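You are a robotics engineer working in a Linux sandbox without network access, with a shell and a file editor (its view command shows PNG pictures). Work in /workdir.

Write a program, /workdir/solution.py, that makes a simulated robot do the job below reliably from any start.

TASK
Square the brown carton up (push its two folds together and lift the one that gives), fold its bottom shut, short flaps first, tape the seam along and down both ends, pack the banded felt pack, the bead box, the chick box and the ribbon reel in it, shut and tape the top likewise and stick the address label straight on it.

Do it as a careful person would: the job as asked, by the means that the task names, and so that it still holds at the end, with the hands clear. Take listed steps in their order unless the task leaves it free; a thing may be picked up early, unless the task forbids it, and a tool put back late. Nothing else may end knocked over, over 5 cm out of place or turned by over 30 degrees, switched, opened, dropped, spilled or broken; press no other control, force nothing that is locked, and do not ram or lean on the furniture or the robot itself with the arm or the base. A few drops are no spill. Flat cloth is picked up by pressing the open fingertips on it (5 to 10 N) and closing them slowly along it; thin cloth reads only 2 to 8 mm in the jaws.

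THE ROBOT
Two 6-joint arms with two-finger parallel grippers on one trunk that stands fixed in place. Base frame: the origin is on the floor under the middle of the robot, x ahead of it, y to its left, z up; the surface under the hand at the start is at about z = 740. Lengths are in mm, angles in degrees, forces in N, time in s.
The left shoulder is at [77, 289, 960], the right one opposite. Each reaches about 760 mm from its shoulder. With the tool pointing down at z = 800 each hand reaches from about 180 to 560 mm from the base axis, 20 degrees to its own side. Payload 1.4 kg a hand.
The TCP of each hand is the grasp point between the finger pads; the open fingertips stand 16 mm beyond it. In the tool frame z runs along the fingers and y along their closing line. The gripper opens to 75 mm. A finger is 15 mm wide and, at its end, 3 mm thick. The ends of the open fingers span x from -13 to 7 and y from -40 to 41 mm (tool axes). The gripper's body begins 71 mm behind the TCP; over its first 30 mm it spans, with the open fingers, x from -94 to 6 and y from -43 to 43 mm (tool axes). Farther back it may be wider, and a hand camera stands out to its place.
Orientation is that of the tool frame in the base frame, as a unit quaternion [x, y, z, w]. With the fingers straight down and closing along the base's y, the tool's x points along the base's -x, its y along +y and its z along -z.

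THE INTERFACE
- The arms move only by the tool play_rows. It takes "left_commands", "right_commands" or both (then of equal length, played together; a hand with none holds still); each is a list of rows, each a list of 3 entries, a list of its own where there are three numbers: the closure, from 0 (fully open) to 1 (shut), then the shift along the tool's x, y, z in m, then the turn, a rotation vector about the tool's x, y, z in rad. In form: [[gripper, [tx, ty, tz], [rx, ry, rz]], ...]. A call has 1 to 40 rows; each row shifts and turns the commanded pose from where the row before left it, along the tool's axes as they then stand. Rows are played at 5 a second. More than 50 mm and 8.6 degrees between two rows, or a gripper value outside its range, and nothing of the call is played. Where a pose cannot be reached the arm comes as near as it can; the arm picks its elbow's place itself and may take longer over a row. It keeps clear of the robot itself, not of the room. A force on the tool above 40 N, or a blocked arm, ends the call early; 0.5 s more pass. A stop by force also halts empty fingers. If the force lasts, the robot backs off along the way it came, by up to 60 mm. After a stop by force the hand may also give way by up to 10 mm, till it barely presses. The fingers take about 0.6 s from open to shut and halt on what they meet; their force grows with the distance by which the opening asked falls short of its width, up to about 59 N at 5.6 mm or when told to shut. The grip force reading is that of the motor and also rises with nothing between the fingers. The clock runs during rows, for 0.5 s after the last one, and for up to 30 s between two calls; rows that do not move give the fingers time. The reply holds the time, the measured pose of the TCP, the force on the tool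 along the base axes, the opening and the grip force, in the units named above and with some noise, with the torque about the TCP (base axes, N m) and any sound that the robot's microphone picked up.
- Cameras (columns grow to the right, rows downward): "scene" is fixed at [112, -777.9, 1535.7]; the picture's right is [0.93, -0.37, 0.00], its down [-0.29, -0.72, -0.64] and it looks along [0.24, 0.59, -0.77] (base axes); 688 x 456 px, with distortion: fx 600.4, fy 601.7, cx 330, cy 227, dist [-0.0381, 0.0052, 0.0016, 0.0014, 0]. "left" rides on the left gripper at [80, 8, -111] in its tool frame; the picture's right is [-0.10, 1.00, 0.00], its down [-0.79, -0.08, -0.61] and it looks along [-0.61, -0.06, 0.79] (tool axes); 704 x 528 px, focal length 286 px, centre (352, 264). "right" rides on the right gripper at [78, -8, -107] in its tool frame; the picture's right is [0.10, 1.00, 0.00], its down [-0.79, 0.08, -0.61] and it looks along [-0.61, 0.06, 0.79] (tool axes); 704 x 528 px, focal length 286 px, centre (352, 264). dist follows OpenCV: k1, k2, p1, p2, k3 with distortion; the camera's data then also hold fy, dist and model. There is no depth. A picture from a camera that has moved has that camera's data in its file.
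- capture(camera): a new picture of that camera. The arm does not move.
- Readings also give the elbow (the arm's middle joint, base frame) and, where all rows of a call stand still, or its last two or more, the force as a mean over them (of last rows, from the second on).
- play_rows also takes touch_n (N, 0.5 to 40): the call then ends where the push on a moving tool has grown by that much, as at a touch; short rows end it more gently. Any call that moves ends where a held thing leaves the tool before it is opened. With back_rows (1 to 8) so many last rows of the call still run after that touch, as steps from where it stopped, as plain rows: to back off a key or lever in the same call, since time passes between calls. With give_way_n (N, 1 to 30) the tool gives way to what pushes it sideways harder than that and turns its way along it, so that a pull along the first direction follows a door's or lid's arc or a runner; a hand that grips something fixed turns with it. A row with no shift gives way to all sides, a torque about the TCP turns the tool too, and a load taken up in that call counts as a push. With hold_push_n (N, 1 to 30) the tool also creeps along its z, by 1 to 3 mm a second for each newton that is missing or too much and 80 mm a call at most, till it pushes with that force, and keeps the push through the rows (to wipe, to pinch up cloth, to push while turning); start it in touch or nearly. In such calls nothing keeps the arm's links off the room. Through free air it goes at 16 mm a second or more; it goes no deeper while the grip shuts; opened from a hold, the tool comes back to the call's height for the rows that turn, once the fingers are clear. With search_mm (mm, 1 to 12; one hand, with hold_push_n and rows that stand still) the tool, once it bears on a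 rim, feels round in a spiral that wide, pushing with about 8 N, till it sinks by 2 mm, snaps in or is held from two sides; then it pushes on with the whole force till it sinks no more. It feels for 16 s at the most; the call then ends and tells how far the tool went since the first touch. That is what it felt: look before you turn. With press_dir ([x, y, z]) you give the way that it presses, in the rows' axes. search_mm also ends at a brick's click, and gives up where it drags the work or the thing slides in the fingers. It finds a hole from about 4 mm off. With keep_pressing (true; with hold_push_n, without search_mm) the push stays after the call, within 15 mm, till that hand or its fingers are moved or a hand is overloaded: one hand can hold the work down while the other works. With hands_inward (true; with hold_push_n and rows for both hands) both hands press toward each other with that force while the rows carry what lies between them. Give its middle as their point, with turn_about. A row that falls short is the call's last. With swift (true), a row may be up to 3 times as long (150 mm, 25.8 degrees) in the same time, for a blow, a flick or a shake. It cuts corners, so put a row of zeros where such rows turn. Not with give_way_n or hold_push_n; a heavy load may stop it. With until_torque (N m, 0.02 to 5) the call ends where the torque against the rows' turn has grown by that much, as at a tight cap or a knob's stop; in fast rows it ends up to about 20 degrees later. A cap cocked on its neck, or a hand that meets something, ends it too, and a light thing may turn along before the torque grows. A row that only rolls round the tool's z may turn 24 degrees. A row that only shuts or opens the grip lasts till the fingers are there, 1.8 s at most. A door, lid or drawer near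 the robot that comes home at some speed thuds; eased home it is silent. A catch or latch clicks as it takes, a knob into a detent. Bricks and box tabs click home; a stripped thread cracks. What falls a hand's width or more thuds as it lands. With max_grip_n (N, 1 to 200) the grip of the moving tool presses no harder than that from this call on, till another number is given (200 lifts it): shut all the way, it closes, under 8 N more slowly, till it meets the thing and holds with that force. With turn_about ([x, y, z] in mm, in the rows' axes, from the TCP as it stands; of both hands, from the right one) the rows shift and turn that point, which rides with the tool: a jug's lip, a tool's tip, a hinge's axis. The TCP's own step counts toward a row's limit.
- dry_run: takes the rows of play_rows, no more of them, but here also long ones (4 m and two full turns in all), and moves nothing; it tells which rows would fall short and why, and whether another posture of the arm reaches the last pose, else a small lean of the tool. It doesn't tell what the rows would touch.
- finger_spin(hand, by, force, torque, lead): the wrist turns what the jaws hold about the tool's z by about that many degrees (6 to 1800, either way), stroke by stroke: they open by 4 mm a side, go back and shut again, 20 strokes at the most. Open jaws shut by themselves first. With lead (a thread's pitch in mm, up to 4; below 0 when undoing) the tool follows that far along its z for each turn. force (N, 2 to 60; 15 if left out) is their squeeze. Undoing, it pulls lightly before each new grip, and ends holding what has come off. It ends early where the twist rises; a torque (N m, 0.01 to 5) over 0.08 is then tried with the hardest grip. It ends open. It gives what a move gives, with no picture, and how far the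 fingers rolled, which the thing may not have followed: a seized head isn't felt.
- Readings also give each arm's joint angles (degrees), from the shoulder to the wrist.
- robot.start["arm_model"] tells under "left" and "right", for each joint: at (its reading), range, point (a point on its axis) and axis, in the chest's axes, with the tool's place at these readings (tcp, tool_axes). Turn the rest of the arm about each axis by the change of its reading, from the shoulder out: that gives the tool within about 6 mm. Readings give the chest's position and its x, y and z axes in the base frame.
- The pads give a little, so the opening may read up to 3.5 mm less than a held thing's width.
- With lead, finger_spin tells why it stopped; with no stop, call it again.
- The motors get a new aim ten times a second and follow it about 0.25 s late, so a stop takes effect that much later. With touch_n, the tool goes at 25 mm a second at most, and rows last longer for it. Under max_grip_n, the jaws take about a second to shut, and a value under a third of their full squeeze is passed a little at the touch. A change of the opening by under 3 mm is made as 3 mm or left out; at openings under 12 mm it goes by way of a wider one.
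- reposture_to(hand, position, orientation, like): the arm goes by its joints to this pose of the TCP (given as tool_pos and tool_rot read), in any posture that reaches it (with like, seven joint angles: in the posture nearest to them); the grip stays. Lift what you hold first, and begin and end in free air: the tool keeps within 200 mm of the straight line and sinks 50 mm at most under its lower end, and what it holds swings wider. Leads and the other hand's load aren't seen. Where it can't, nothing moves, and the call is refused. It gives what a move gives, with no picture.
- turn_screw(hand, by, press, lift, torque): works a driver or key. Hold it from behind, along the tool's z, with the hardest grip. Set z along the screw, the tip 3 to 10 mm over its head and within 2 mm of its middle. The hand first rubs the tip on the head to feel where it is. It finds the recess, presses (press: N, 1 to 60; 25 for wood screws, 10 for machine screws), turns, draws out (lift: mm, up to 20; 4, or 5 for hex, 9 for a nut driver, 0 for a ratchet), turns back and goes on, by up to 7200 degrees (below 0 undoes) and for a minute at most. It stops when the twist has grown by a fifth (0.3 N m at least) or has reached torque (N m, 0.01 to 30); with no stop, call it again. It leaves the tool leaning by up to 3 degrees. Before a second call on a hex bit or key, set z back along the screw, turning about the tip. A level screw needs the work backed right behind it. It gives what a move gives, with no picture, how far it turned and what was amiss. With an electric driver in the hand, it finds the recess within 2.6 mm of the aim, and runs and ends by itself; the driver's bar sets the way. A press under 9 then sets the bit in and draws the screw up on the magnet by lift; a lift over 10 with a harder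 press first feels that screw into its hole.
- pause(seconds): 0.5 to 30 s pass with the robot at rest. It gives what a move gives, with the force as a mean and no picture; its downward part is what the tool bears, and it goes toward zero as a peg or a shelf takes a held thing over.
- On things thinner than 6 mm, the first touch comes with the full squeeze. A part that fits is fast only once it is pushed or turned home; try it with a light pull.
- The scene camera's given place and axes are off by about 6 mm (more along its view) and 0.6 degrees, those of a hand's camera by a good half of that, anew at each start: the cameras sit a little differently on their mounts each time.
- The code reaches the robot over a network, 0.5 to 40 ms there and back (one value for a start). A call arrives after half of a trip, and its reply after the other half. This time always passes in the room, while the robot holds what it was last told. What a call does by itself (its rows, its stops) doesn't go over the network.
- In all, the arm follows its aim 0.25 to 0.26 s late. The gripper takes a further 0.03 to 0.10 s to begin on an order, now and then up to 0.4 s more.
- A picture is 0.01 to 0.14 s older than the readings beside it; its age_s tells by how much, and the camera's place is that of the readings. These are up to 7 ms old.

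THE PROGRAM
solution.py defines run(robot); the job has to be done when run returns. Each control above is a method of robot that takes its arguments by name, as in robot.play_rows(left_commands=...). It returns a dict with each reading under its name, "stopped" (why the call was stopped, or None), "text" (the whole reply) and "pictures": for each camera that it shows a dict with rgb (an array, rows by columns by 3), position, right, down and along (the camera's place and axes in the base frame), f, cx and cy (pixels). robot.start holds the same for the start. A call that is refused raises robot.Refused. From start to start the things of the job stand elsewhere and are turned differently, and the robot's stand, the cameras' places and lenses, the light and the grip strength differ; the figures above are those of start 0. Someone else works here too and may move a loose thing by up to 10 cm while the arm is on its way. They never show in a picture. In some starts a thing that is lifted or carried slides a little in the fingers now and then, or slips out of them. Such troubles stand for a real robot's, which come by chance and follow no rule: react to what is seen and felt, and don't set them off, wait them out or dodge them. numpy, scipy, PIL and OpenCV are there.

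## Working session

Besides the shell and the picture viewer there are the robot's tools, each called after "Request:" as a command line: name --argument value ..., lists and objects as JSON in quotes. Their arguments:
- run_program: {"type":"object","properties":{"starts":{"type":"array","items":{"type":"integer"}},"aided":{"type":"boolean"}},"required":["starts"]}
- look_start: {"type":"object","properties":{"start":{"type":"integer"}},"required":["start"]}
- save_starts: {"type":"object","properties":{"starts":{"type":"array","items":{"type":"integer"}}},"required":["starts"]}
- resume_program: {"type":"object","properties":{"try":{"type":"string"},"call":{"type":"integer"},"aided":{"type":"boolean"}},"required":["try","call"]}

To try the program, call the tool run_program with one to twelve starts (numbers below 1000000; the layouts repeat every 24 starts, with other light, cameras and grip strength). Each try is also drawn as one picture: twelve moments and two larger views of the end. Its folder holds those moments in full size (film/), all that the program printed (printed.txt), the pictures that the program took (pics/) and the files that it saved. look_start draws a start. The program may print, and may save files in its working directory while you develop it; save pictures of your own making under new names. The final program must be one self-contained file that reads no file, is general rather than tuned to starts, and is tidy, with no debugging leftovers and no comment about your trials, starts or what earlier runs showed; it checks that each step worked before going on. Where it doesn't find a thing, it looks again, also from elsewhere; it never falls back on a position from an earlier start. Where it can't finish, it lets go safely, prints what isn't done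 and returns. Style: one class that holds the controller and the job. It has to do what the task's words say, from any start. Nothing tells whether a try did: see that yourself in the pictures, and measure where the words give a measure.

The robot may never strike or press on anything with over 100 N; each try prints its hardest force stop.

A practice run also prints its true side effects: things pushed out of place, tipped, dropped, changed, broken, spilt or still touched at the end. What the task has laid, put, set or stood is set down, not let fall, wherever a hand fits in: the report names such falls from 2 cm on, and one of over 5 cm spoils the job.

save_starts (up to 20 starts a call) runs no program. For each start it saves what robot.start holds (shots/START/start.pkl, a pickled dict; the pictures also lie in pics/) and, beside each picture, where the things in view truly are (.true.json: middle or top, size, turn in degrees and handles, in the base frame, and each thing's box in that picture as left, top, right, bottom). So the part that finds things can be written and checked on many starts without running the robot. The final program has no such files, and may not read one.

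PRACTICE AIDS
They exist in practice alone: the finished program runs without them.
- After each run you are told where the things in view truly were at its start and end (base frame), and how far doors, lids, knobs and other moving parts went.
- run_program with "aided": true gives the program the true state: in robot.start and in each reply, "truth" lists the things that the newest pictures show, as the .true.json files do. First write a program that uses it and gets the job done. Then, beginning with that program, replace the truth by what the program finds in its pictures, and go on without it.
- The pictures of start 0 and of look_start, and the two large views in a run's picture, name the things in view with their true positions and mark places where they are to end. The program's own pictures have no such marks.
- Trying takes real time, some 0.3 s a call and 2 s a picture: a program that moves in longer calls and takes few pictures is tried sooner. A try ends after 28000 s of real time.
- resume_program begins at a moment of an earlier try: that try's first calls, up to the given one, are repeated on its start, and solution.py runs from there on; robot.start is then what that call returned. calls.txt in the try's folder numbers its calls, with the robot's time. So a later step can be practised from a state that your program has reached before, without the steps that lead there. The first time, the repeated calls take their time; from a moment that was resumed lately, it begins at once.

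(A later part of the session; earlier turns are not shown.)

View /workdir/v/a.png

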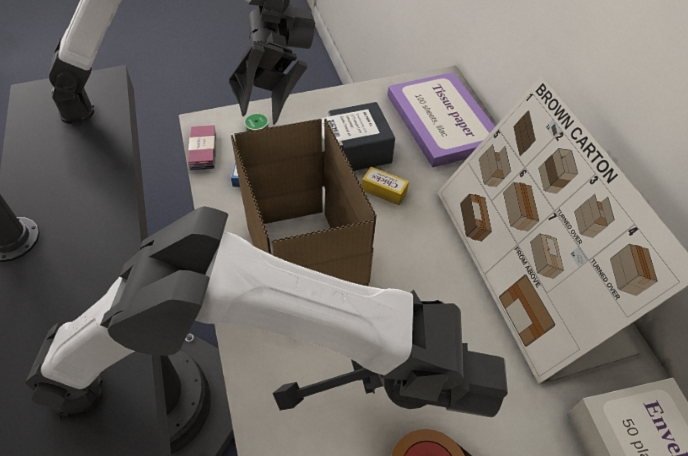

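```bash
cd /workdir; mkdir -p src; cat > src/10_geometry.py <<'E'
"""Square up a flat carton, tape its bottom, pack it, tape its top and label it.

Lengths are in mm, angles in degrees and forces in N, all in the base frame.
"""
import cv2
import numpy as np
from scipy.optimize import least_squares
from scipy.spatial.transform import Rotation

X, Y, Z = np.eye(3)
TABLE = 740.0
SIDE = {"left": 1, "right": -1}
OTHER = {"left": "right", "right": "left"}

# The arms: link lengths, joint ranges and joint stiffness (N m per rad).
UPPER_ARM, FOREARM, ELBOW_BEND, WRIST = 264.0, 252.2, 13.76, 73.9
WRIST_TO_TCP = np.array([44.0, 0.0, 166.4])
LOWEST = np.array([-148.0, -88.0, 2.0, -88.0, 2.0, -118.0])
HIGHEST = np.array([173.0, 118.0, 175.0, 88.0, 178.0, 118.0])
STIFFNESS = np.array([80.0, 80.0, 80.0, 10.0, 10.0, 10.0])
STROKE = 75.0

# The hand as balls: a finger in rows of (z, x from, x to, radius), the rest as (x, y, z, radius).
FINGER_ROWS = ((14, -6, 5, 2), (4, -17, 3, 3.5), (-8, -27, 2, 5), (-22, -38, 0, 7), (-37, -56, -3, 10),
               (-56, -81, -6, 13.5))
HAND_BALLS = ([(x, y, -90, 22) for x in (-74, -44, -14) for y in (-25, 25)]
              + [(-44, 0, z, 33) for z in (-120, -145, -166)]
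              + [(x, 0, -119, 10) for x in (5, 25, 45, 62)] + [(88, 0, -119, 24)])

# The carton: half the distances between its creases, its card and its flaps.
HALF_LENGTH, HALF_WIDTH, HALF_HEIGHT, SHORT_CREASE = 110.0, 75.0, 48.0, 44.9
CARD, FLAP = 3.5, 76.0


class Trouble(Exception):
    """A step of the job can't be done."""


def vec(*values):
    return np.array(values, float)


def unit(v):
    v = np.asarray(v, float)
    return v / np.linalg.norm(v, axis=-1, keepdims=True)


def sin(deg):
    return np.sin(np.radians(deg))


def cos(deg):
    return np.cos(np.radians(deg))


def arctan(y, x):
    return np.degrees(np.arctan2(y, x))


def times(amount, direction):
    """Amounts of any shape, each along a direction."""
    return np.asarray(amount, float)[..., None] * direction


def apply(matrix, v):
    return (matrix @ np.asarray(v, float)[..., None])[..., 0]


def turn(axis, deg):
    """Rotation matrices about an axis; both arguments broadcast."""
    cross = np.cross(np.eye(3), unit(axis)[..., None, :])
    deg = np.asarray(deg, float)[..., None, None]
    return np.eye(3) + sin(deg) * cross + (1 - cos(deg)) * (cross @ cross)


def frame(z, x):
    """Axes, as columns, with the given z and an x as near as may be to the given one."""
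    z, x = np.broadcast_arrays(unit(z), np.asarray(x, float))
    x = unit(x - z * (x * z).sum(-1, keepdims=True))
    return np.stack([x, np.cross(z, x), z], -1)


def heading(deg):
    return times(cos(deg), X) + times(sin(deg), Y)


def angle_between(a, b):
    return np.degrees(np.arccos(np.clip(((a * b).sum((-1, -2)) - 1) / 2, -1, 1)))


def combinations(*choices):
    """Every combination of the choices, each as a column."""
    return [a.reshape(-1, 1) for a in np.meshgrid(*[np.asarray(c, float) for c in choices], indexing="ij")]


def blend(knots, at):
    """Rows on the polygon through the knots, at fractional knot numbers."""
    knots = np.asarray(knots, float)
    low = np.clip(np.floor(at).astype(int), 0, max(len(knots) - 2, 0))
    share = (at - low).reshape(-1, *[1] * (knots.ndim - 1))
    return knots[low] * (1 - share) + knots[np.minimum(low + 1, len(knots) - 1)] * share


def forward(hand, q):
    """The TCP, the tool's axes, the arm's joints and the wrist link's axes, as the motors reckon them."""
    side = SIDE[hand]
    q = np.moveaxis(np.asarray(q, float), -1, 0)
    swing = turn(Z, -side * q[0])
    points = [vec(60, 300 * side, 960) + 20 * swing[..., 0]]
    for length, lean in ((UPPER_ARM, q[1]), (FOREARM, q[1] + q[2] - ELBOW_BEND), (WRIST, q[1] + q[2] + q[3])):
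        points.append(points[-1] + length * (times(sin(lean), swing[..., 0]) + times(cos(lean), Z)))
    link = swing @ turn(Y, q[1] + q[2] + q[3])
    axes = link @ turn(X, side * (90 - q[4])) @ turn(Z, -side * q[5])
    return points[-1] + axes @ WRIST_TO_TCP, axes, points, link


def inverse(hand, position, axes):
    """The joint angles for a pose of the TCP, and the reach that is left."""
    side = SIDE[hand]
    wrist = position - axes @ WRIST_TO_TCP - vec(60, 300 * side, 960)
    swing = arctan(wrist[..., 1], wrist[..., 0])
    local = turn(Z, -swing) @ axes
    pitch = (arctan(local[..., 0, 2], local[..., 2, 2]) + 60) % 360 - 60
    yaw = np.degrees(np.arcsin(np.clip(-local[..., 1, 2], -1, 1)))
    rest = turn(X, -yaw) @ turn(Y, -pitch) @ local
    out = np.hypot(wrist[..., 0], wrist[..., 1]) - 20 - WRIST * sin(pitch)
    up = wrist[..., 2] - WRIST * cos(pitch)
    span = np.hypot(out, up)
    bend = np.degrees(np.arccos(np.clip((span ** 2 - UPPER_ARM ** 2 - FOREARM ** 2) / (2 * UPPER_ARM * FOREARM), -1, 1)))
    lean = arctan(out, up) - arctan(FOREARM * sin(bend), UPPER_ARM + FOREARM * cos(bend))
    q = [-side * swing, lean, bend + ELBOW_BEND, pitch - lean - bend - ELBOW_BEND, 90 - side * yaw,
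         -side * arctan(rest[..., 1, 0], rest[..., 0, 0])]
    return np.stack(q, -1), UPPER_ARM + FOREARM - span


def hand_balls(opening):
    """Balls (x, y, z, radius) that fill the hand, in tool axes."""
    fingers = [(x, side * (opening / 2 + r), z, r) for z, first, last, r in FINGER_ROWS for side in (1, -1)
               for x in np.linspace(first, last, 2 + int((last - first) / (1.5 * r + 9)))]
    return np.array(fingers + HAND_BALLS, float)


def block_gaps(centres, blocks):
    """The distance of each point from the nearest block; a block is (centre, axes, half size)."""
    middle, axes, half = (np.array(part, np.float32) for part in zip(*blocks))
    columns = axes.transpose(1, 2, 0).reshape(3, -1)
    local = centres.astype(np.float32) @ columns - np.einsum("mi,mij->jm", middle, axes).ravel()
    beyond = np.abs(local).reshape(*local.shape[:-1], 3, -1) - half.T
    outside = np.sqrt((np.maximum(beyond, 0) ** 2).sum(-2))
    return (outside + np.minimum(beyond.max(-2), 0)).min(-1)


def ball_gaps(balls, others):
    """The least distance between two sets of balls, each (centres, radii)."""
    (a, radii), (b, other_radii) = balls, others
    squares = (a * a).sum(-1)[..., :, None] + (b * b).sum(-1)[..., None, :] - 2 * a @ np.swapaxes(b, -1, -2)
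    return (np.sqrt(np.maximum(squares, 0)) - radii[:, None] - other_radii).min((-1, -2))

E
cat > src/30_control.py <<'E'

class Packer:
    """The controller of both arms, and the job."""

    def __init__(self, robot):
        self.robot = robot
        self.reading = robot.start
        self.random = np.random.default_rng(0)
        self.joint_error = {hand: np.zeros(6) for hand in SIDE}
        self.base_error = {hand: np.zeros(3) for hand in SIDE}
        self.mount_error = {hand: np.zeros(6) for hand in SIDE}
        self.aim = {hand: self.angles(hand) for hand in SIDE}
        self.opening = {hand: STROKE for hand in SIDE}
        self.load = {hand: np.zeros((0, 4)) for hand in SIDE}
        self.blocks = {"table": (vec(500, 0, TABLE - 100), np.eye(3), vec(900, 1200, 100)),
                       "stand": (vec(-20, 0, 600), np.eye(3), vec(150, 400, 295))}

    # ------------------------------------------------------------------ kinematics

    def angles(self, hand):
        """The arm's joint angles as they read now."""
        axes = Rotation.from_quat(self.reading[hand + "_tool_rot"]).as_matrix()
        fine = inverse(hand, np.array(self.reading[hand + "_tool_pos"], float), axes)[0]
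        coarse = np.delete(np.array(self.reading[hand + "_joint angles"], float), 2)
        return fine if np.abs(fine - coarse).max() < 1 else coarse

    def pose(self, hand, q=None, point=(0, 0, 0)):
        """Where a point of the tool truly is, and the tool's axes, at these joint readings or now."""
        q = self.angles(hand) if q is None else q
        position, axes = forward(hand, q + self.joint_error[hand])[:2]
        return position + self.base_error[hand] + apply(axes, point), axes

    def solve(self, hand, place, axes, point=(0, 0, 0)):
        """Joint readings that bring a point of the tool to a place, and their margin to the arm's limits."""
        position = place - apply(axes, point) - self.base_error[hand]
        q, reach = inverse(hand, position, np.broadcast_to(axes, position.shape + (3,)))
        q = q - self.joint_error[hand]
        return q, np.minimum(np.minimum(q - LOWEST, HIGHEST - q).min(-1), (reach - 3) / 1.5)

    def jacobian(self, hand, q, point):
        """The point's motion (m) and the tool's turn (rad) for a radian of each joint, one joint a row."""
        place, axes = self.pose(hand, q, point)
        moved, turned = self.pose(hand, q[..., None, :] + 0.01 * np.eye(6), np.asarray(point)[..., None, :])
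        spin = turned @ np.swapaxes(axes, -1, -2)[..., None, :, :]
        spin = np.stack([spin[..., 2, 1], spin[..., 0, 2], spin[..., 1, 0]], -1)
        return np.concatenate([(moved - place[..., None, :]) / 1000, spin], -1) / np.radians(0.01)

    def loaded(self, hand, q, force, point):
        """The aim at which the soft arm stands at q while the point pushes with the force."""
        return q + np.degrees(apply(self.jacobian(hand, q, point)[..., :3], force) / STIFFNESS)

    def push(self, hand, point):
        """The force with which a point of the tool pushes, from how far the joints have given way."""
        q = self.angles(hand)
        weight = 1 / vec(6, 6, 6, 1, 1, 1)
        torque = STIFFNESS * np.radians(self.aim[hand] - q)
        return np.linalg.lstsq(weight[:, None] * self.jacobian(hand, q, point)[:, :3], weight * torque, rcond=None)[0]

    # ------------------------------------------------------------------ planning

    def balls(self, hand, q, opening=None):
        """Centres and radii of the balls that fill the hand, its load and the arm."""
        position, axes, (shoulder, elbow, wrist, neck), link = forward(hand, q + self.joint_error[hand])
        local = np.vstack([hand_balls(self.opening[hand] if opening is None else opening), self.load[hand]])
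        arm = [neck + link @ vec(-60, 0, 0), neck + link @ vec(-55, 0, -45), wrist]
        arm += [wrist + (elbow - wrist) * share for share in (0.2, 0.4, 0.6, 0.8, 1)]
        arm += [elbow + (shoulder - elbow) * share for share in (0.25, 0.5)]
        centres = np.concatenate([position[..., None, :] + local[:, :3] @ np.swapaxes(axes, -1, -2),
                                  np.stack(arm, -2)], -2)
        return centres + self.base_error[hand], np.r_[local[:, 3], 42, 32, 42, [38] * 5, 40, 40]

    def clearance(self, hand, q, blocks, opening=None, contact=None):
        """The least gap to the blocks; near a point of contact a smaller gap counts as much."""
        centres, radii = self.balls(hand, q, opening)
        gaps = block_gaps(centres, blocks) - radii
        if contact is not None:
            near = np.linalg.norm(centres - np.asarray(contact)[..., None, :], axis=-1)
            gaps = gaps + np.clip(16 - 0.22 * near, 0, 16)
        return gaps.min(-1)

    def arms_gap(self, hand, q, other_q, opening=None, other_opening=None):
        return ball_gaps(self.balls(hand, q, opening), self.balls(OTHER[hand], other_q, other_opening))

    def surroundings(self, *without):
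        return [block for name, block in self.blocks.items() if not name.startswith(without)]

    def options(self, hand, places, axes, point, opening, scenes, dislike=0.0, touching=True, keep=40):
        """The best of many ways (first index) through the same knots (second index), with their scores.

        scenes holds the blocks to keep clear of at each knot. A score of zero is just possible.
        """
        q, margin = self.solve(hand, places, axes, point)
        places = np.broadcast_to(places, q.shape[:2] + (3,))
        margin = margin.min(1)
        if q.shape[1] > 1:
            margin = np.minimum(margin, 50 - np.abs(np.diff(q, axis=1)).max((1, 2)))
        dislike = np.broadcast_to(np.ravel(dislike), margin.shape)
        alive = np.flatnonzero(margin > 1)
        alive = alive[np.argsort(dislike[alive] - np.minimum(margin[alive], 10))[:1500]]
        gap = np.full(len(alive), 25.0)
        for knot, blocks in enumerate(scenes):
            contact = places[alive, knot] if touching else None
            gap = np.minimum(gap, self.clearance(hand, q[alive, knot], blocks, opening, contact))
            alive, gap = alive[gap > 0], gap[gap > 0]
        score = np.minimum(gap, 12) + 0.2 * gap + np.minimum(margin[alive], 7) + 0.1 * np.minimum(margin[alive], 25)
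        score = score - dislike[alive]
        order = np.argsort(-score)[:keep]
        return [dict(index=alive[i], q=q[alive[i]], score=score[i], gap=gap[i], margin=margin[alive[i]],
                     opening=opening) for i in order]

    def best(self, hand, options, what, beside=None):
        """The best option that also keeps clear of the other arm, which stands at beside."""
        for option in options:
            if beside is None or self.arms_gap(hand, option["q"], beside, option["opening"]).min() > ARMS_APART:
                return option
        raise Trouble(f"the {hand} hand finds no way to {what}")

    def best_pair(self, lefts, rights, what):
        """The best options for both hands that keep clear of each other."""
        pairs = sorted(((a, b) for a in lefts for b in rights), key=lambda pair: -pair[0]["score"] - pair[1]["score"])
        for left, right in pairs:
            if self.arms_gap("left", left["q"], right["q"], left["opening"], right["opening"]).min() > ARMS_APART:
                return {"left": left, "right": right}
        raise Trouble(f"the hands find no way to {what}")

    def route(self, hand, goal, other_q, blocks, opening):
        """Knots of a way through free air from the arm's aim to the goal, or None."""
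        start = self.angles(hand)
        other = self.balls(OTHER[hand], other_q)
        share = np.linspace(0, 1, 8, endpoint=False)[:, None]

        def gaps(q):
            balls = self.balls(hand, q, opening)
            return np.minimum((block_gaps(balls[0], blocks) - balls[1]).min(-1), ball_gaps(balls, other) - ARMS_APART + 15)

        def rate(vias):
            knots = np.concatenate([np.broadcast_to(start, (len(vias), 1, 6)), vias,
                                    np.broadcast_to(goal, (len(vias), 1, 6))], 1)
            legs = np.diff(knots, axis=1)
            q = (knots[:, :-1, None] + legs[:, :, None] * share).reshape(len(vias), -1, 6)
            length = np.linalg.norm(legs * vec(2, 2, 1.5, 1, 1, 0.7), axis=-1)
            gap = gaps(q)
            crowding = (np.maximum(35 - gap, 0) ** 2 * np.repeat(length + 3, len(share), 1)).sum(1) / 1500
            return length.sum(1) + crowding + 30 * np.maximum(least - gap.min(1), 0)

        least = min(12, gaps(np.array([start, goal])).min() - 2)
        straight = start + (goal - start) * np.linspace(0, 1, 5)[1:-1, None]
        if gaps(start + (goal - start) * np.linspace(0, 1, 40)[:, None]).min() > min(30, least + 1.5):
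            if least < 12 or rate(straight[None])[0] < 1.2 * np.linalg.norm((goal - start) * vec(2, 2, 1.5, 1, 1, 0.7)):
                return np.array([goal])
        for attempt in range(4):
            vias, cost = straight, np.inf
            for spread in (22 + 10 * attempt, 20, 14, 14, 9, 9, 6, 6, 4, 3):
                noise = self.random.normal(size=(40, 3, 6)) * 0.6 + self.random.normal(size=(40, 1, 6)) * 0.8
                noise *= self.random.random((40, 3, 1)) * (self.random.random((40, 1, 6)) < 0.7)
                trials = np.clip(vias + spread * noise, LOWEST + vec(4, 4, 25, 4, 6, 4), HIGHEST - vec(4, 4, 4, 4, 6, 4))
                costs = rate(trials)
                if costs.min() < cost:
                    vias, cost = trials[costs.argmin()], costs.min()
            knots = np.vstack([start, vias, goal])
            if gaps(blend(knots, np.linspace(0, 4, 120))).min() > least - 2:
                return knots[1:]
        return None

    # ------------------------------------------------------------------ moving

    def call(self, name, **arguments):
        self.reading = getattr(self.robot, name)(**arguments)
        return self.reading

    def play(self, ways, openings=None, mm=10.0, deg=3.0, **manner):
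        """Take the arms' aims through knots, knot by knot together; tells whether they got through."""
        for hand in ways:
            self.opening[hand] = (openings or {}).get(hand, self.opening[hand])
        knots = {hand: np.vstack([self.aim[hand], way]) for hand, way in ways.items()}
        count = max(len(way) for way in knots.values()) - 1
        fine = np.linspace(0, count, 24 * count + 1)
        effort = np.full(len(fine) - 1, 1e-4)
        for hand, way in knots.items():
            q = blend(way, fine * (len(way) - 1) / count)
            position, axes = forward(hand, q)[:2]
            effort = np.max([effort, np.linalg.norm(np.diff(position, axis=0), axis=1) / mm,
                             angle_between(axes[1:], axes[:-1]) / deg, np.abs(np.diff(q, axis=0)).max(1) / 10], 0)
        effort = np.r_[0, np.cumsum(effort)]
        steps = np.interp(np.linspace(0, effort[-1], int(np.ceil(effort[-1])) + 1), effort, fine)
        for first in range(0, len(steps) - 1, 40):
            commands, ends = {}, {}
            for hand, way in knots.items():
                q = blend(way, steps[first:first + 41] * (len(way) - 1) / count)
                position, axes = forward(hand, q)[:2]
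                back = np.swapaxes(axes[:-1], 1, 2)
                shifts = apply(back, np.diff(position, axis=0)) / 1000
                turns = Rotation.from_matrix(back @ axes[1:]).as_rotvec()
                closure = float(1 - self.opening[hand] / STROKE)
                commands[hand + "_commands"] = [[closure, s.tolist(), t.tolist()] for s, t in zip(shifts, turns)]
                ends[hand] = q[-1]
            reading = self.call("play_rows", **commands, **manner)
            if reading["stopped"] or any("out of reach" in key for key in reading):
                self.aim.update({hand: self.angles(hand) for hand in ways})
                return False
            self.aim.update(ends)
        return True

    def jaws(self, hand, opening, **manner):
        """Open or shut the jaws and tell how wide they stand."""
        self.opening[hand] = opening
        row = [float(1 - opening / STROKE), [0, 0, 0], [0, 0, 0]]
        return self.call("play_rows", **{hand + "_commands": [row] * 2}, **manner)[hand + "_grip_width"]

    def travel(self, goals, openings=None, blocks=None, mm=40.0, deg=7.5):
        """Take one arm or both through free air to new joint angles."""
        blocks = blocks or self.surroundings()
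        openings = {hand: (openings or {}).get(hand, self.opening[hand]) for hand in goals}
        widest = {hand: max(openings[hand], self.opening[hand]) for hand in goals}
        for order in (list(goals), list(goals)[::-1])[:len(goals)]:
            places, ways = {hand: self.angles(hand) for hand in SIDE}, {}
            for hand in order:
                ways[hand] = self.route(hand, goals[hand], places[OTHER[hand]], blocks, widest[hand])
                places[hand] = goals[hand]
            if all(way is not None for way in ways.values()):
                break
        else:
            raise Trouble("there is no free way for the arms")
        moves = [{hand: way} for hand, way in ways.items()]
        if len(ways) == 2:
            both = [blend(np.vstack([self.aim[hand], ways[hand]]), np.linspace(0, len(ways[hand]), 40)) for hand in SIDE]
            if self.arms_gap("left", *both, widest["left"], widest["right"]).min() > ARMS_APART:
                moves = [ways]
        for move in moves:
            if not self.play(move, openings, mm, deg):
                raise Trouble("an arm was stopped on its way")
E
sed -i 's/^STROKE = 75.0/STROKE = 75.0\nARMS_APART = 30.0/' src/10_geometry.py
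cat > dev.py <<'E'
"dev layer: truth, logging, resume"
import sys,os,glob,pickle,builtins,time,traceback
exec(compile(''.join(open(f).read() for f in sorted(glob.glob('/workdir/src/*.py'))),'/workdir/core.py','exec'))
open('/workdir/core.py','w').write(''.join(open(f).read() for f in sorted(glob.glob('/workdir/src/*.py'))))
A=vec
INRUN='/runs/' in os.getcwd(); _log=open('log.txt','w') if INRUN else sys.stdout
def print(*a,**k): builtins.print(*a,**k,file=_log,flush=True)
def f0(v): return '['+' '.join('%.0f'%x for x in np.ravel(v))+']'
def f1(v): return '['+' '.join('%.1f'%x for x in np.ravel(v))+']'
def f2(v): return '['+' '.join('%.2f'%x for x in np.ravel(v))+']'
CAL0={'left':(A(-0.52,0.84,-0.10,0.68,0.69,1.11),A(-2.13,-2.05,5.12),A(-0.30,-0.34,6.84,0.12,-0.18,-0.04)),'right':(A(0.65,0.14,0.44,-0.97,2.31,0.85),A(3.71,2.62,-2.31),A(11.12,1.28,-12.51,-0.02,-0.42,-0.07))}
CAL1={'left':(A(-1.39,0.88,0,-1.26,-0.17,-0.90),A(-13.17,-8.39,0.87),A(-3.61,-3.27,-2.15,-0.24,0.17,0.02)),'right':(A(-0.08,-0.75,0.52,-5.53,0.48,0.76),A(-21.67,1.47,-0.17),A(-4.33,0.26,6.04,-0.08,-0.05,0.06))}
def load_state(run,call):
    return pickle.load(open(glob.glob('/workdir/runs/%03d_*/state/%d.pk'%(run,call))[0],'rb'))
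class Mock:
    "kinematic stand-in for the robot"
    class Refused(Exception): pass
    def __init__(s,start): s.start=start; s.r=dict(start); s.P=None
    def play_rows(s,**kw):
        r={k:v for k,v in s.r.items() if 'reach' not in k}; r['stopped']=None
        for h in SIDE:
            for i,(g,t,w) in enumerate(kw.get(h+'_commands',[])):
                assert np.linalg.norm(t)<=.05 and np.linalg.norm(w)<=.1501,(t,w)
                p,R=s.P[h]; p=p+R@A(*t)*1000; R=R@Rotation.from_rotvec(w).as_matrix(); q,m=inverse(h,p,R)
                if m<-1e-6 or (q<LOWEST).any() or (q>HIGHEST).any(): r[h+' hand out of reach']=(i,f0(p),f0(q)); break
                s.P[h]=(p,R); r[h+'_joint angles']=list(np.insert(q,2,0)); r[h+'_grip_width']=75*(1-g); r[h+'_tool_pos']=p; r[h+'_tool_rot']=Rotation.from_matrix(R).as_quat()
        r['t']+=.5+.2*max(len(kw.get(h+'_commands',[])) for h in SIDE); s.r=r; return r
    def pause(s,seconds): return s.r
    def capture(s,camera): return dict(s.r,pictures={camera:pickle.load(open('/workdir/shots/1/start.pkl','rb'))['pictures'][camera]})
class Dev(Packer):
    def __init__(s,robot,cal=None,at=None):
        "at=(run,call): resume"
        if robot is None:
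            if isinstance(at,tuple): st=load_state(*at); robot=Mock(st['reading'])
            else:
                import json; r=pickle.load(open('/workdir/shots/%d/start.pkl'%(at or 1),'rb')); r['truth']=[t for j in glob.glob('/workdir/shots/%d/pics/*.true.json'%(at or 1)) for t in json.load(open(j))['things']]; robot=Mock(r)
        super().__init__(robot); s.T={}; s.calls=0; s.mem={}; s.verbose=True
        if isinstance(at,tuple):
            try: s.__dict__.update(load_state(*at))
            except IndexError:
                print('no state'); s.calls=at[1]
                for h in SIDE: s.opening[h]=s.reading[h+'_grip_width']
            s.reading=robot.start
        for h,c in (cal or {}).items(): s.joint_error[h],s.base_error[h],s.mount_error[h]=c
        if isinstance(robot,Mock): robot.P={h:forward(h,s.aim[h])[:2] for h in SIDE}
        s.note(); s.dirty=False
    def note(s):
        t=s.reading.get('truth') or []; s.T.update({x['name']:x for x in t}); s.fresh={x['name'] for x in t}
    def save(s):
        if INRUN and s.dirty:
            os.makedirs('state',exist_ok=True); d={k:v for k,v in s.__dict__.items() if k not in('robot','verbose')}; d['reading']={k:v for k,v in s.reading.items() if k!='pictures'}
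            if 'after' in d: d['aim']={**d['aim'],**d.pop('after')}
            pickle.dump(d,open('state/%d.pk'%s.calls,'wb')); s.dirty=False
    def call(s,name,**kw):
        r=super().call(name,**kw); s.calls+=1; s.note(); s.dirty=True
        extra={k:v for k,v in r.items() if not k.startswith(('left_','right_','chest','left joints','right joints','stopped')) and k not in('t','text','truth','pictures','arm_model')}
        if r.get('stopped') or extra: print('  !!',s.calls,(r.get('stopped') or '')[:200],extra)
        return r
    def play(s,*a,**k):
        ok=super().play(*a,**k); s.save(); return ok
    def jaws(s,*a,**k):
        w=super().jaws(*a,**k); s.save(); return w
    def say(s,*a): print('%3d %5.1f'%(s.calls,s.reading['t']),*a)
    def snap(s,cam,name=None):
        pic=s.call('capture',camera=cam)['pictures'][cam]; s.save()
        if name and INRUN: cv2.imwrite(name+'.png',pic['rgb'][...,::-1]); pickle.dump(dict(pic=pic,q={h:s.angles(h) for h in SIDE},truth=s.reading.get('truth')),open(name+'.pkl','wb'))
        return pic
    def flaps(s):
        return ' '.join('%s:%.0f'%(''.join(w[0] for w in n.split()[2:]),t['now']) for n,t in sorted(s.T.items()) if n in s.fresh and 'now' in t and abs(t['now'])>0.6 and 'back wall' not in n and 'left wall' not in n)
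    def true_box(s):
        T=s.T; th=[T[k]['now'] for k in('brown carton left wall','brown carton right wall') if k in s.fresh]; th=th[0] if th else 90
        ct,st=cos(th),sin(th); M=[];W=[]
        wall={'front':A(-75*ct,75*st+1.75,0),'back':A(75*ct,-75*st-1.75,0),'left':A(-110-1.75*st,-1.75*ct,0),'right':A(110+1.75*st,1.75*ct,0)}
        for k,p in wall.items():
            nm='brown carton' if k=='front' else 'brown carton %s wall'%k
            if nm in s.fresh: M.append(p); W.append(T[nm]['centre'])
            for end,sg in(('top',1),('bottom',-1)):
                nm='brown carton %s %s flap'%(k,end)
                if nm in s.fresh: M.append(p+Z*sg*(48 if k in('front','back') else 44.9)); W.append(T[nm]['pivot'])
        if len(M)<3: return np.zeros(3),np.eye(3)
        M,W=np.array(M),np.array(W,float); R=Rotation.align_vectors(W-W.mean(0),M-M.mean(0))[0].as_matrix()
        return W.mean(0)-R@M.mean(0),R
    def show(s,name=None,cam='scene'):
        if name is not None: s.snap(cam,name)
        c,B=s.true_box(); s.say('BOX',f0(c),'x',f2(B[:,0]),'z',f2(B[:,2]),s.flaps()); return c,B
    def true_things(s):
        for n,t in s.T.items():
            if 'size' in t and 'centre' in t and 'carton' not in n and 'label' not in n: s.blocks[n]=(A(*t['centre']),turn(Z,t['yaw']),A(*t['size'])/2)
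        if 'address label' in s.T:
            t=s.T['address label']; R=turn(Z,t['yaw']); s.blocks['feeder']=(A(*t['centre'][:2],778)+R@A(0,15,0),R,A(60,72,40))
def guarded(f):
    def run(robot):
        try: f(robot)
        except Exception: print(traceback.format_exc()[-900:])
    return run
E
cat > fk.sh <<'E'
#!/bin/bash
cd /tmp && python3 -c "
import runpy; runpy.run_path('/workdir/solution.py')['run'](None)" 2>&1 | tail -n ${1:-25}
E
python3 - <<'E'
from dev import *
import pickle
raw=pickle.load(open('runs/031_start1/raw.pk','rb'))
g=Dev(None)
qr=[r[2] for r in raw if r[0]=='right'][-1]
for h,qc,q,F,M,st in raw[20:29]:
    print(h,f0(q),g.arms_gap('left',q,qr,0,75).round(),g.arms_gap('left',qc,qr,0,75).round(),f0(forward(h,q)[0]))
print(len(hand_balls(0)))
print([t for t in pickle.load(open('runs/033_start1/B.pkl','rb'))['truth'] if 'gun' in t['name']])
E
```

```text
left [54 33 128 -25 102 6] 97.0 108.0 [334 -32 762]
left [49 28 128 -20 92 3] 107.0 107.0 [346 -25 790]
left [49 64 50 74 90 3] 17.0 16.0 [345 -25 802]
left [48 65 49 73 90 3] 16.0 15.0 [345 -25 795]
left [48 65 49 73 90 3] 16.0 32.0 [346 -25 795]
left [48 65 49 73 90 3] 16.0 -3.0 [346 -25 795]
left [48 64 49 73 90 3] 17.0 16.0 [346 -25 796]
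left [35 59 68 54 49 -14] 70.0 73.0 [357 -31 792]
left [35 62 69 49 49 -14] 63.0 69.0 [359 -31 763]
52
[{'name': 'red tape gun', 'centre': [467.0, -523.0, 769.0], 'size': [307.0, 125.0, 58.0], 'yaw': 5.0, 'tilt': 0, 'foot_top_z': [740.0, 798.0], 'handles': [[375.0, -548.0, 769.0]]}]
```

```bash
cd /workdir; cat > x.py <<'E'
from dev import *
def gun_balls():
    b=[(0,0,w,12) for w in(-14,0,14)]+[(-102+39*cos(a),58+39*sin(a),w,14) for a in range(0,360,30) for w in(-12,12)]
    b+=[(u,32,0,16) for u in(-175,-210,-245,-280)]+[(u,v,-26,3) for u,v in((-25,0),(-55,3),(-90,5),(-125,12),(-160,15),(-25,25),(-160,70))]
    return np.array(b,float)
def take_gun(g,beta=45,ug=-188):
    t=g.T['red tape gun']; G=turn(Z,t['yaw']); o=A(*t['centre'])+G@A(141.5,-49.5,0); g.mem['gun_home']=(o,G)
    H=frame(A(sin(beta),0,-cos(beta)),-X); P=A(ug,32,-7); R=G@H; p=o+G@P
    q,m=g.solve('right',p+times([70,0],Z),R); print('gun margins',m)
    g.travel({'right':q[0]},{'right':48})
    g.play({'right':q[1:]},mm=12); e=p-g.pose('right')[0]; g.play({'right':[g.solve('right',p+e,R)[0]]})
    g.say('at gun',f1(g.pose('right')[0]-p),g.jaws('right',0)); g.blocks.pop('red tape gun',None)
    p1,R1=g.pose('right'); g.mem['gun']=(R1.T@(o-p1),R1.T@G)   # gun frame in tool axes
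    b=gun_balls(); g.load['right']=np.column_stack([g.mem['gun'][0]+b[:,:3]@g.mem['gun'][1].T,b[:,3]])
    g.play({'right':[g.solve('right',p+Z*h,R)[0] for h in(40,90)]},mm=12); gun_rep(g,'lifted')
def gun_rep(g,tag):
    o,H=g.mem['gun']; p,R=g.pose('right',None,o); t=g.T['red tape gun']; G=R@H
    d=G.T@(A(*t['centre'])-p)-A(-141.5,49.5,0); dh=G.T@(A(*t['handles'][0])-p)-A(-235,32,0)
    g.say(tag,'roller',f0(p),'u',f2(G[:,0]),'F',f1(g.push('right',o)),'w%.1f'%g.reading['right_grip_width'],'slip',f0(d) if 'red tape gun' in g.fresh else '?',f0(dh),g.flaps())
def gun_q(g,P,G,F=None):
    o,H=g.mem['gun']; q,m=g.solve('right',P,G@H.T,o)
    if np.min(m)<0: print('  !! gun IK',f0(m),f0(q))
    return q if F is None else g.loaded('right',q,F,o)
E
cat > solution.py <<'E'
import sys; sys.path.insert(0,'/workdir')
from x import *
@guarded
def run(robot):
    g=Dev(robot,CAL1); g.true_things()
    g.T.setdefault('red tape gun',{'name': 'red tape gun', 'centre': [467.0, -523.0, 769.0], 'size': [307.0, 125.0, 58.0], 'yaw': 5.0,'handles': [[375.0, -548.0, 769.0]]})
    TIP=A(-6,0,16); R=frame(heading(-55)-Z,-heading(-55)); P=A(450,-110,749)
    q=g.solve('left',P+times([40,0],Z),R,TIP)[0]
    g.travel({'left':q[0]},{'left':0}); g.play({'left':[q[1],g.loaded('left',q[1],-15*Z,TIP)]})
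    take_gun(g); g.snap('scene','g0')
    G=np.column_stack([-Z,X,-Y]); P0=A(520,-260,752+12)
    g.travel({'right':gun_q(g,P0+60*Z,G)}); gun_rep(g,'above'); g.snap('left','g1'); g.snap('scene','g2')
    e=P0+60*Z-g.pose('right',None,g.mem['gun'][0])[0]; print('sag',f1(e))
    g.play({'right':[gun_q(g,P0+e,G),gun_q(g,P0+e,G,-6*Z)]},mm=6); gun_rep(g,'press'); g.snap('left','g3')
    for d in(20,40,80,120,160):
        g.play({'right':[gun_q(g,P0+e-d*X,G,-6*Z)]},mm=8); gun_rep(g,'draw %d'%d)
    g.snap('left','g4'); g.snap('scene','g5'); print(set(g.T)); print(g.reading['text'][-600:])
E
./fk.sh
```

```text
gun margins [57.27818218 57.27818218]
  6  13.0 at gun [0.0 -0.0 -0.0] 0.0
  7  15.1 lifted roller [612 -560 859] u [1.00 0.09 -0.00] F [0.0 -0.0 0.0] w0.0 slip ? [-0 1 -90] rw:2
  !! gun IK [-31] [-11 69 13 115 46 73]
  !! 9  {'right hand out of reach': (13, '[526 -306 966]', '[-18 60 34 93 49 50]')}
Traceback (most recent call last):
  File "/workdir/dev.py", line 93, in run
    try: f(robot)
         ~^^^^^^^
  File "/workdir/solution.py", line 12, in run
    g.travel({'right':gun_q(g,P0+60*Z,G)}); gun_rep(g,'above'); g.snap('left','g1'); g.snap('scene','g2')
    ~~~~~~~~^^^^^^^^^^^^^^^^^^^^^^^^^^^^^^
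  File "/workdir/core.py", line 390, in travel
    raise Trouble("an arm was stopped on its way")
dev.Trouble: an arm was stopped on its way
```

```bash
cd /workdir; cat > s_tape.py <<'E'
from x import *
g=Dev(None)
def gunG(D,tau):
    u=times(sin(tau),D)-times(cos(tau),Z); v=-times(cos(tau),D)-times(sin(tau),Z); return np.stack([u,v,np.cross(u,v)],-1)
S=A(-150,-125.5,-125.5,-113,0,113,125.5,125.5,128,150); H=A(-55,-55,0,12,12,12,0,-55,-55,-65); T=A(-8,-8,-8,-15,-30,-50,-50,-50,-28,-28)
for hand in('right','left'):
  for sg in(-1,1):
    for beta in(-30,-15,0,15,30,45,60):
        Hm=frame(A(sin(beta),0,-cos(beta)),sg*X); P=A(-188,32,-7)
        az,cx,cy=combinations(range(0,360,10),range(300,541,30),range(-330,31,30))
        D=heading(az); G=gunG(D,T[None]); ms=[]
        for top in(915,843):
            O=times(cx,X)+times(cy,Y)+D*S[:,None]+times(top+H,Z)
            q,m=g.solve(hand,O+apply(G,P),G@Hm); ms.append(m.min(1))
        out=[]
        for m in ms:
            ok=m>4; i=m.argmax(); out.append('n=%4d best %.0f at az%d (%d,%d) az-range %s'%(ok.sum(),m[i],az[i,0],cx[i,0],cy[i,0],f0(np.percentile(az[ok],[0,100])) if ok.any() else ''))
        if any((m>4).any() for m in ms): print(hand,'cam to','tail' if sg<0 else 'nose',beta,'|',' | '.join(out))
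import json
for k in range(24):
    for j in glob.glob('shots/%d/pics/*.true.json'%k):
        for t in json.load(open(j))['things']:
            if 'gun' in t['name']: print(k,t['centre'],t['yaw'],end='; ')
E
python3 s_tape.py
```

```text
right cam to tail 15 | n=   5 best 8 at az150 (420,-330) az-range [150 190] | n=   2 best 9 at az200 (330,-60) az-range [200 210]
right cam to tail 30 | n=   1 best 4 at az160 (450,-240) az-range [160 160] | n=   2 best 5 at az170 (420,-240) az-range [160 170]
right cam to tail 45 | n=   0 best -9 at az150 (420,-330) az-range  | n=   1 best 4 at az170 (420,-240) az-range [170 170]
right cam to nose -15 | n= 393 best 21 at az130 (540,30) az-range [50 160] | n=   6 best 9 at az130 (540,30) az-range [120 130]
right cam to nose 0 | n= 926 best 48 at az120 (540,0) az-range [40 190] | n= 499 best 35 at az120 (540,30) az-range [50 160]
right cam to nose 15 | n= 888 best 51 at az140 (480,-30) az-range [60 200] | n= 804 best 48 at az130 (540,0) az-range [50 180]
right cam to nose 30 | n= 610 best 39 at az150 (420,-90) az-range [80 190] | n= 724 best 44 at az120 (540,-270) az-range [70 200]
right cam to nose 45 | n= 259 best 28 at az150 (360,-30) az-range [90 180] | n= 546 best 35 at az140 (450,-210) az-range [90 200]
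right cam to nose 60 | n=   0 best 4 at az150 (360,-120) az-range  | n= 243 best 24 at az120 (420,-300) az-range [100 200]
left cam to tail 15 | n=   0 best 4 at az110 (330,30) az-range  | n=   1 best 9 at az110 (300,30) az-range [110 110]
left cam to nose -30 | n=  60 best 18 at az40 (480,-240) az-range [20 60] | n=  20 best 10 at az40 (450,-270) az-range [20 50]
left cam to nose -15 | n= 478 best 35 at az40 (450,-240) az-range [0 90] | n= 165 best 27 at az40 (480,-240) az-range [10 70]
left cam to nose 0 | n= 539 best 49 at az50 (510,-90) az-range [0 350] | n= 474 best 41 at az40 (450,-180) az-range [0 350]
left cam to nose 15 | n= 364 best 51 at az70 (480,0) az-range [10 100] | n= 437 best 50 at az40 (360,-210) az-range [10 100]
left cam to nose 30 | n= 173 best 39 at az60 (300,-60) az-range [30 100] | n= 271 best 43 at az60 (330,-90) az-range [30 100]
left cam to nose 45 | n=  43 best 28 at az60 (330,0) az-range [40 90] | n= 123 best 34 at az70 (300,-30) az-range [40 100]
left cam to nose 60 | n=   0 best 2 at az70 (300,30) az-range  | n=  29 best 23 at az70 (300,30) az-range [50 100]
7 [488.0, -510.0, 769.0] 3.0; 7 [488.0, -510.0, 769.0] 3.0; 7 [488.0, -510.0, 769.0] 3.0; 
```

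```bash
cd /workdir && ls && wc -l src/*.py *.py
```

```text
__pycache__
c0.txt
c1.txt
cal1.py
cal2.py
cal3.py
cal4.py
core.py
dev.py
exp.py
fake.py
fk.sh
fr.py
geo.py
kin.py
last.sh
lay.py
lib.py
ortho.py
pics
runs
s_tape.py
shots
solution.py
src
st
start0
tile.py
v
x.py
  159 src/10_geometry.py
  231 src/30_control.py
   72 cal1.py
   35 cal2.py
   28 cal3.py
   24 cal4.py
  390 core.py
   95 dev.py
   76 exp.py
   28 fake.py
   10 fr.py
   22 geo.py
   45 kin.py
   21 lay.py
  205 lib.py
   13 ortho.py
   23 s_tape.py
   17 solution.py
   17 tile.py
   23 x.py
 1534 total
```

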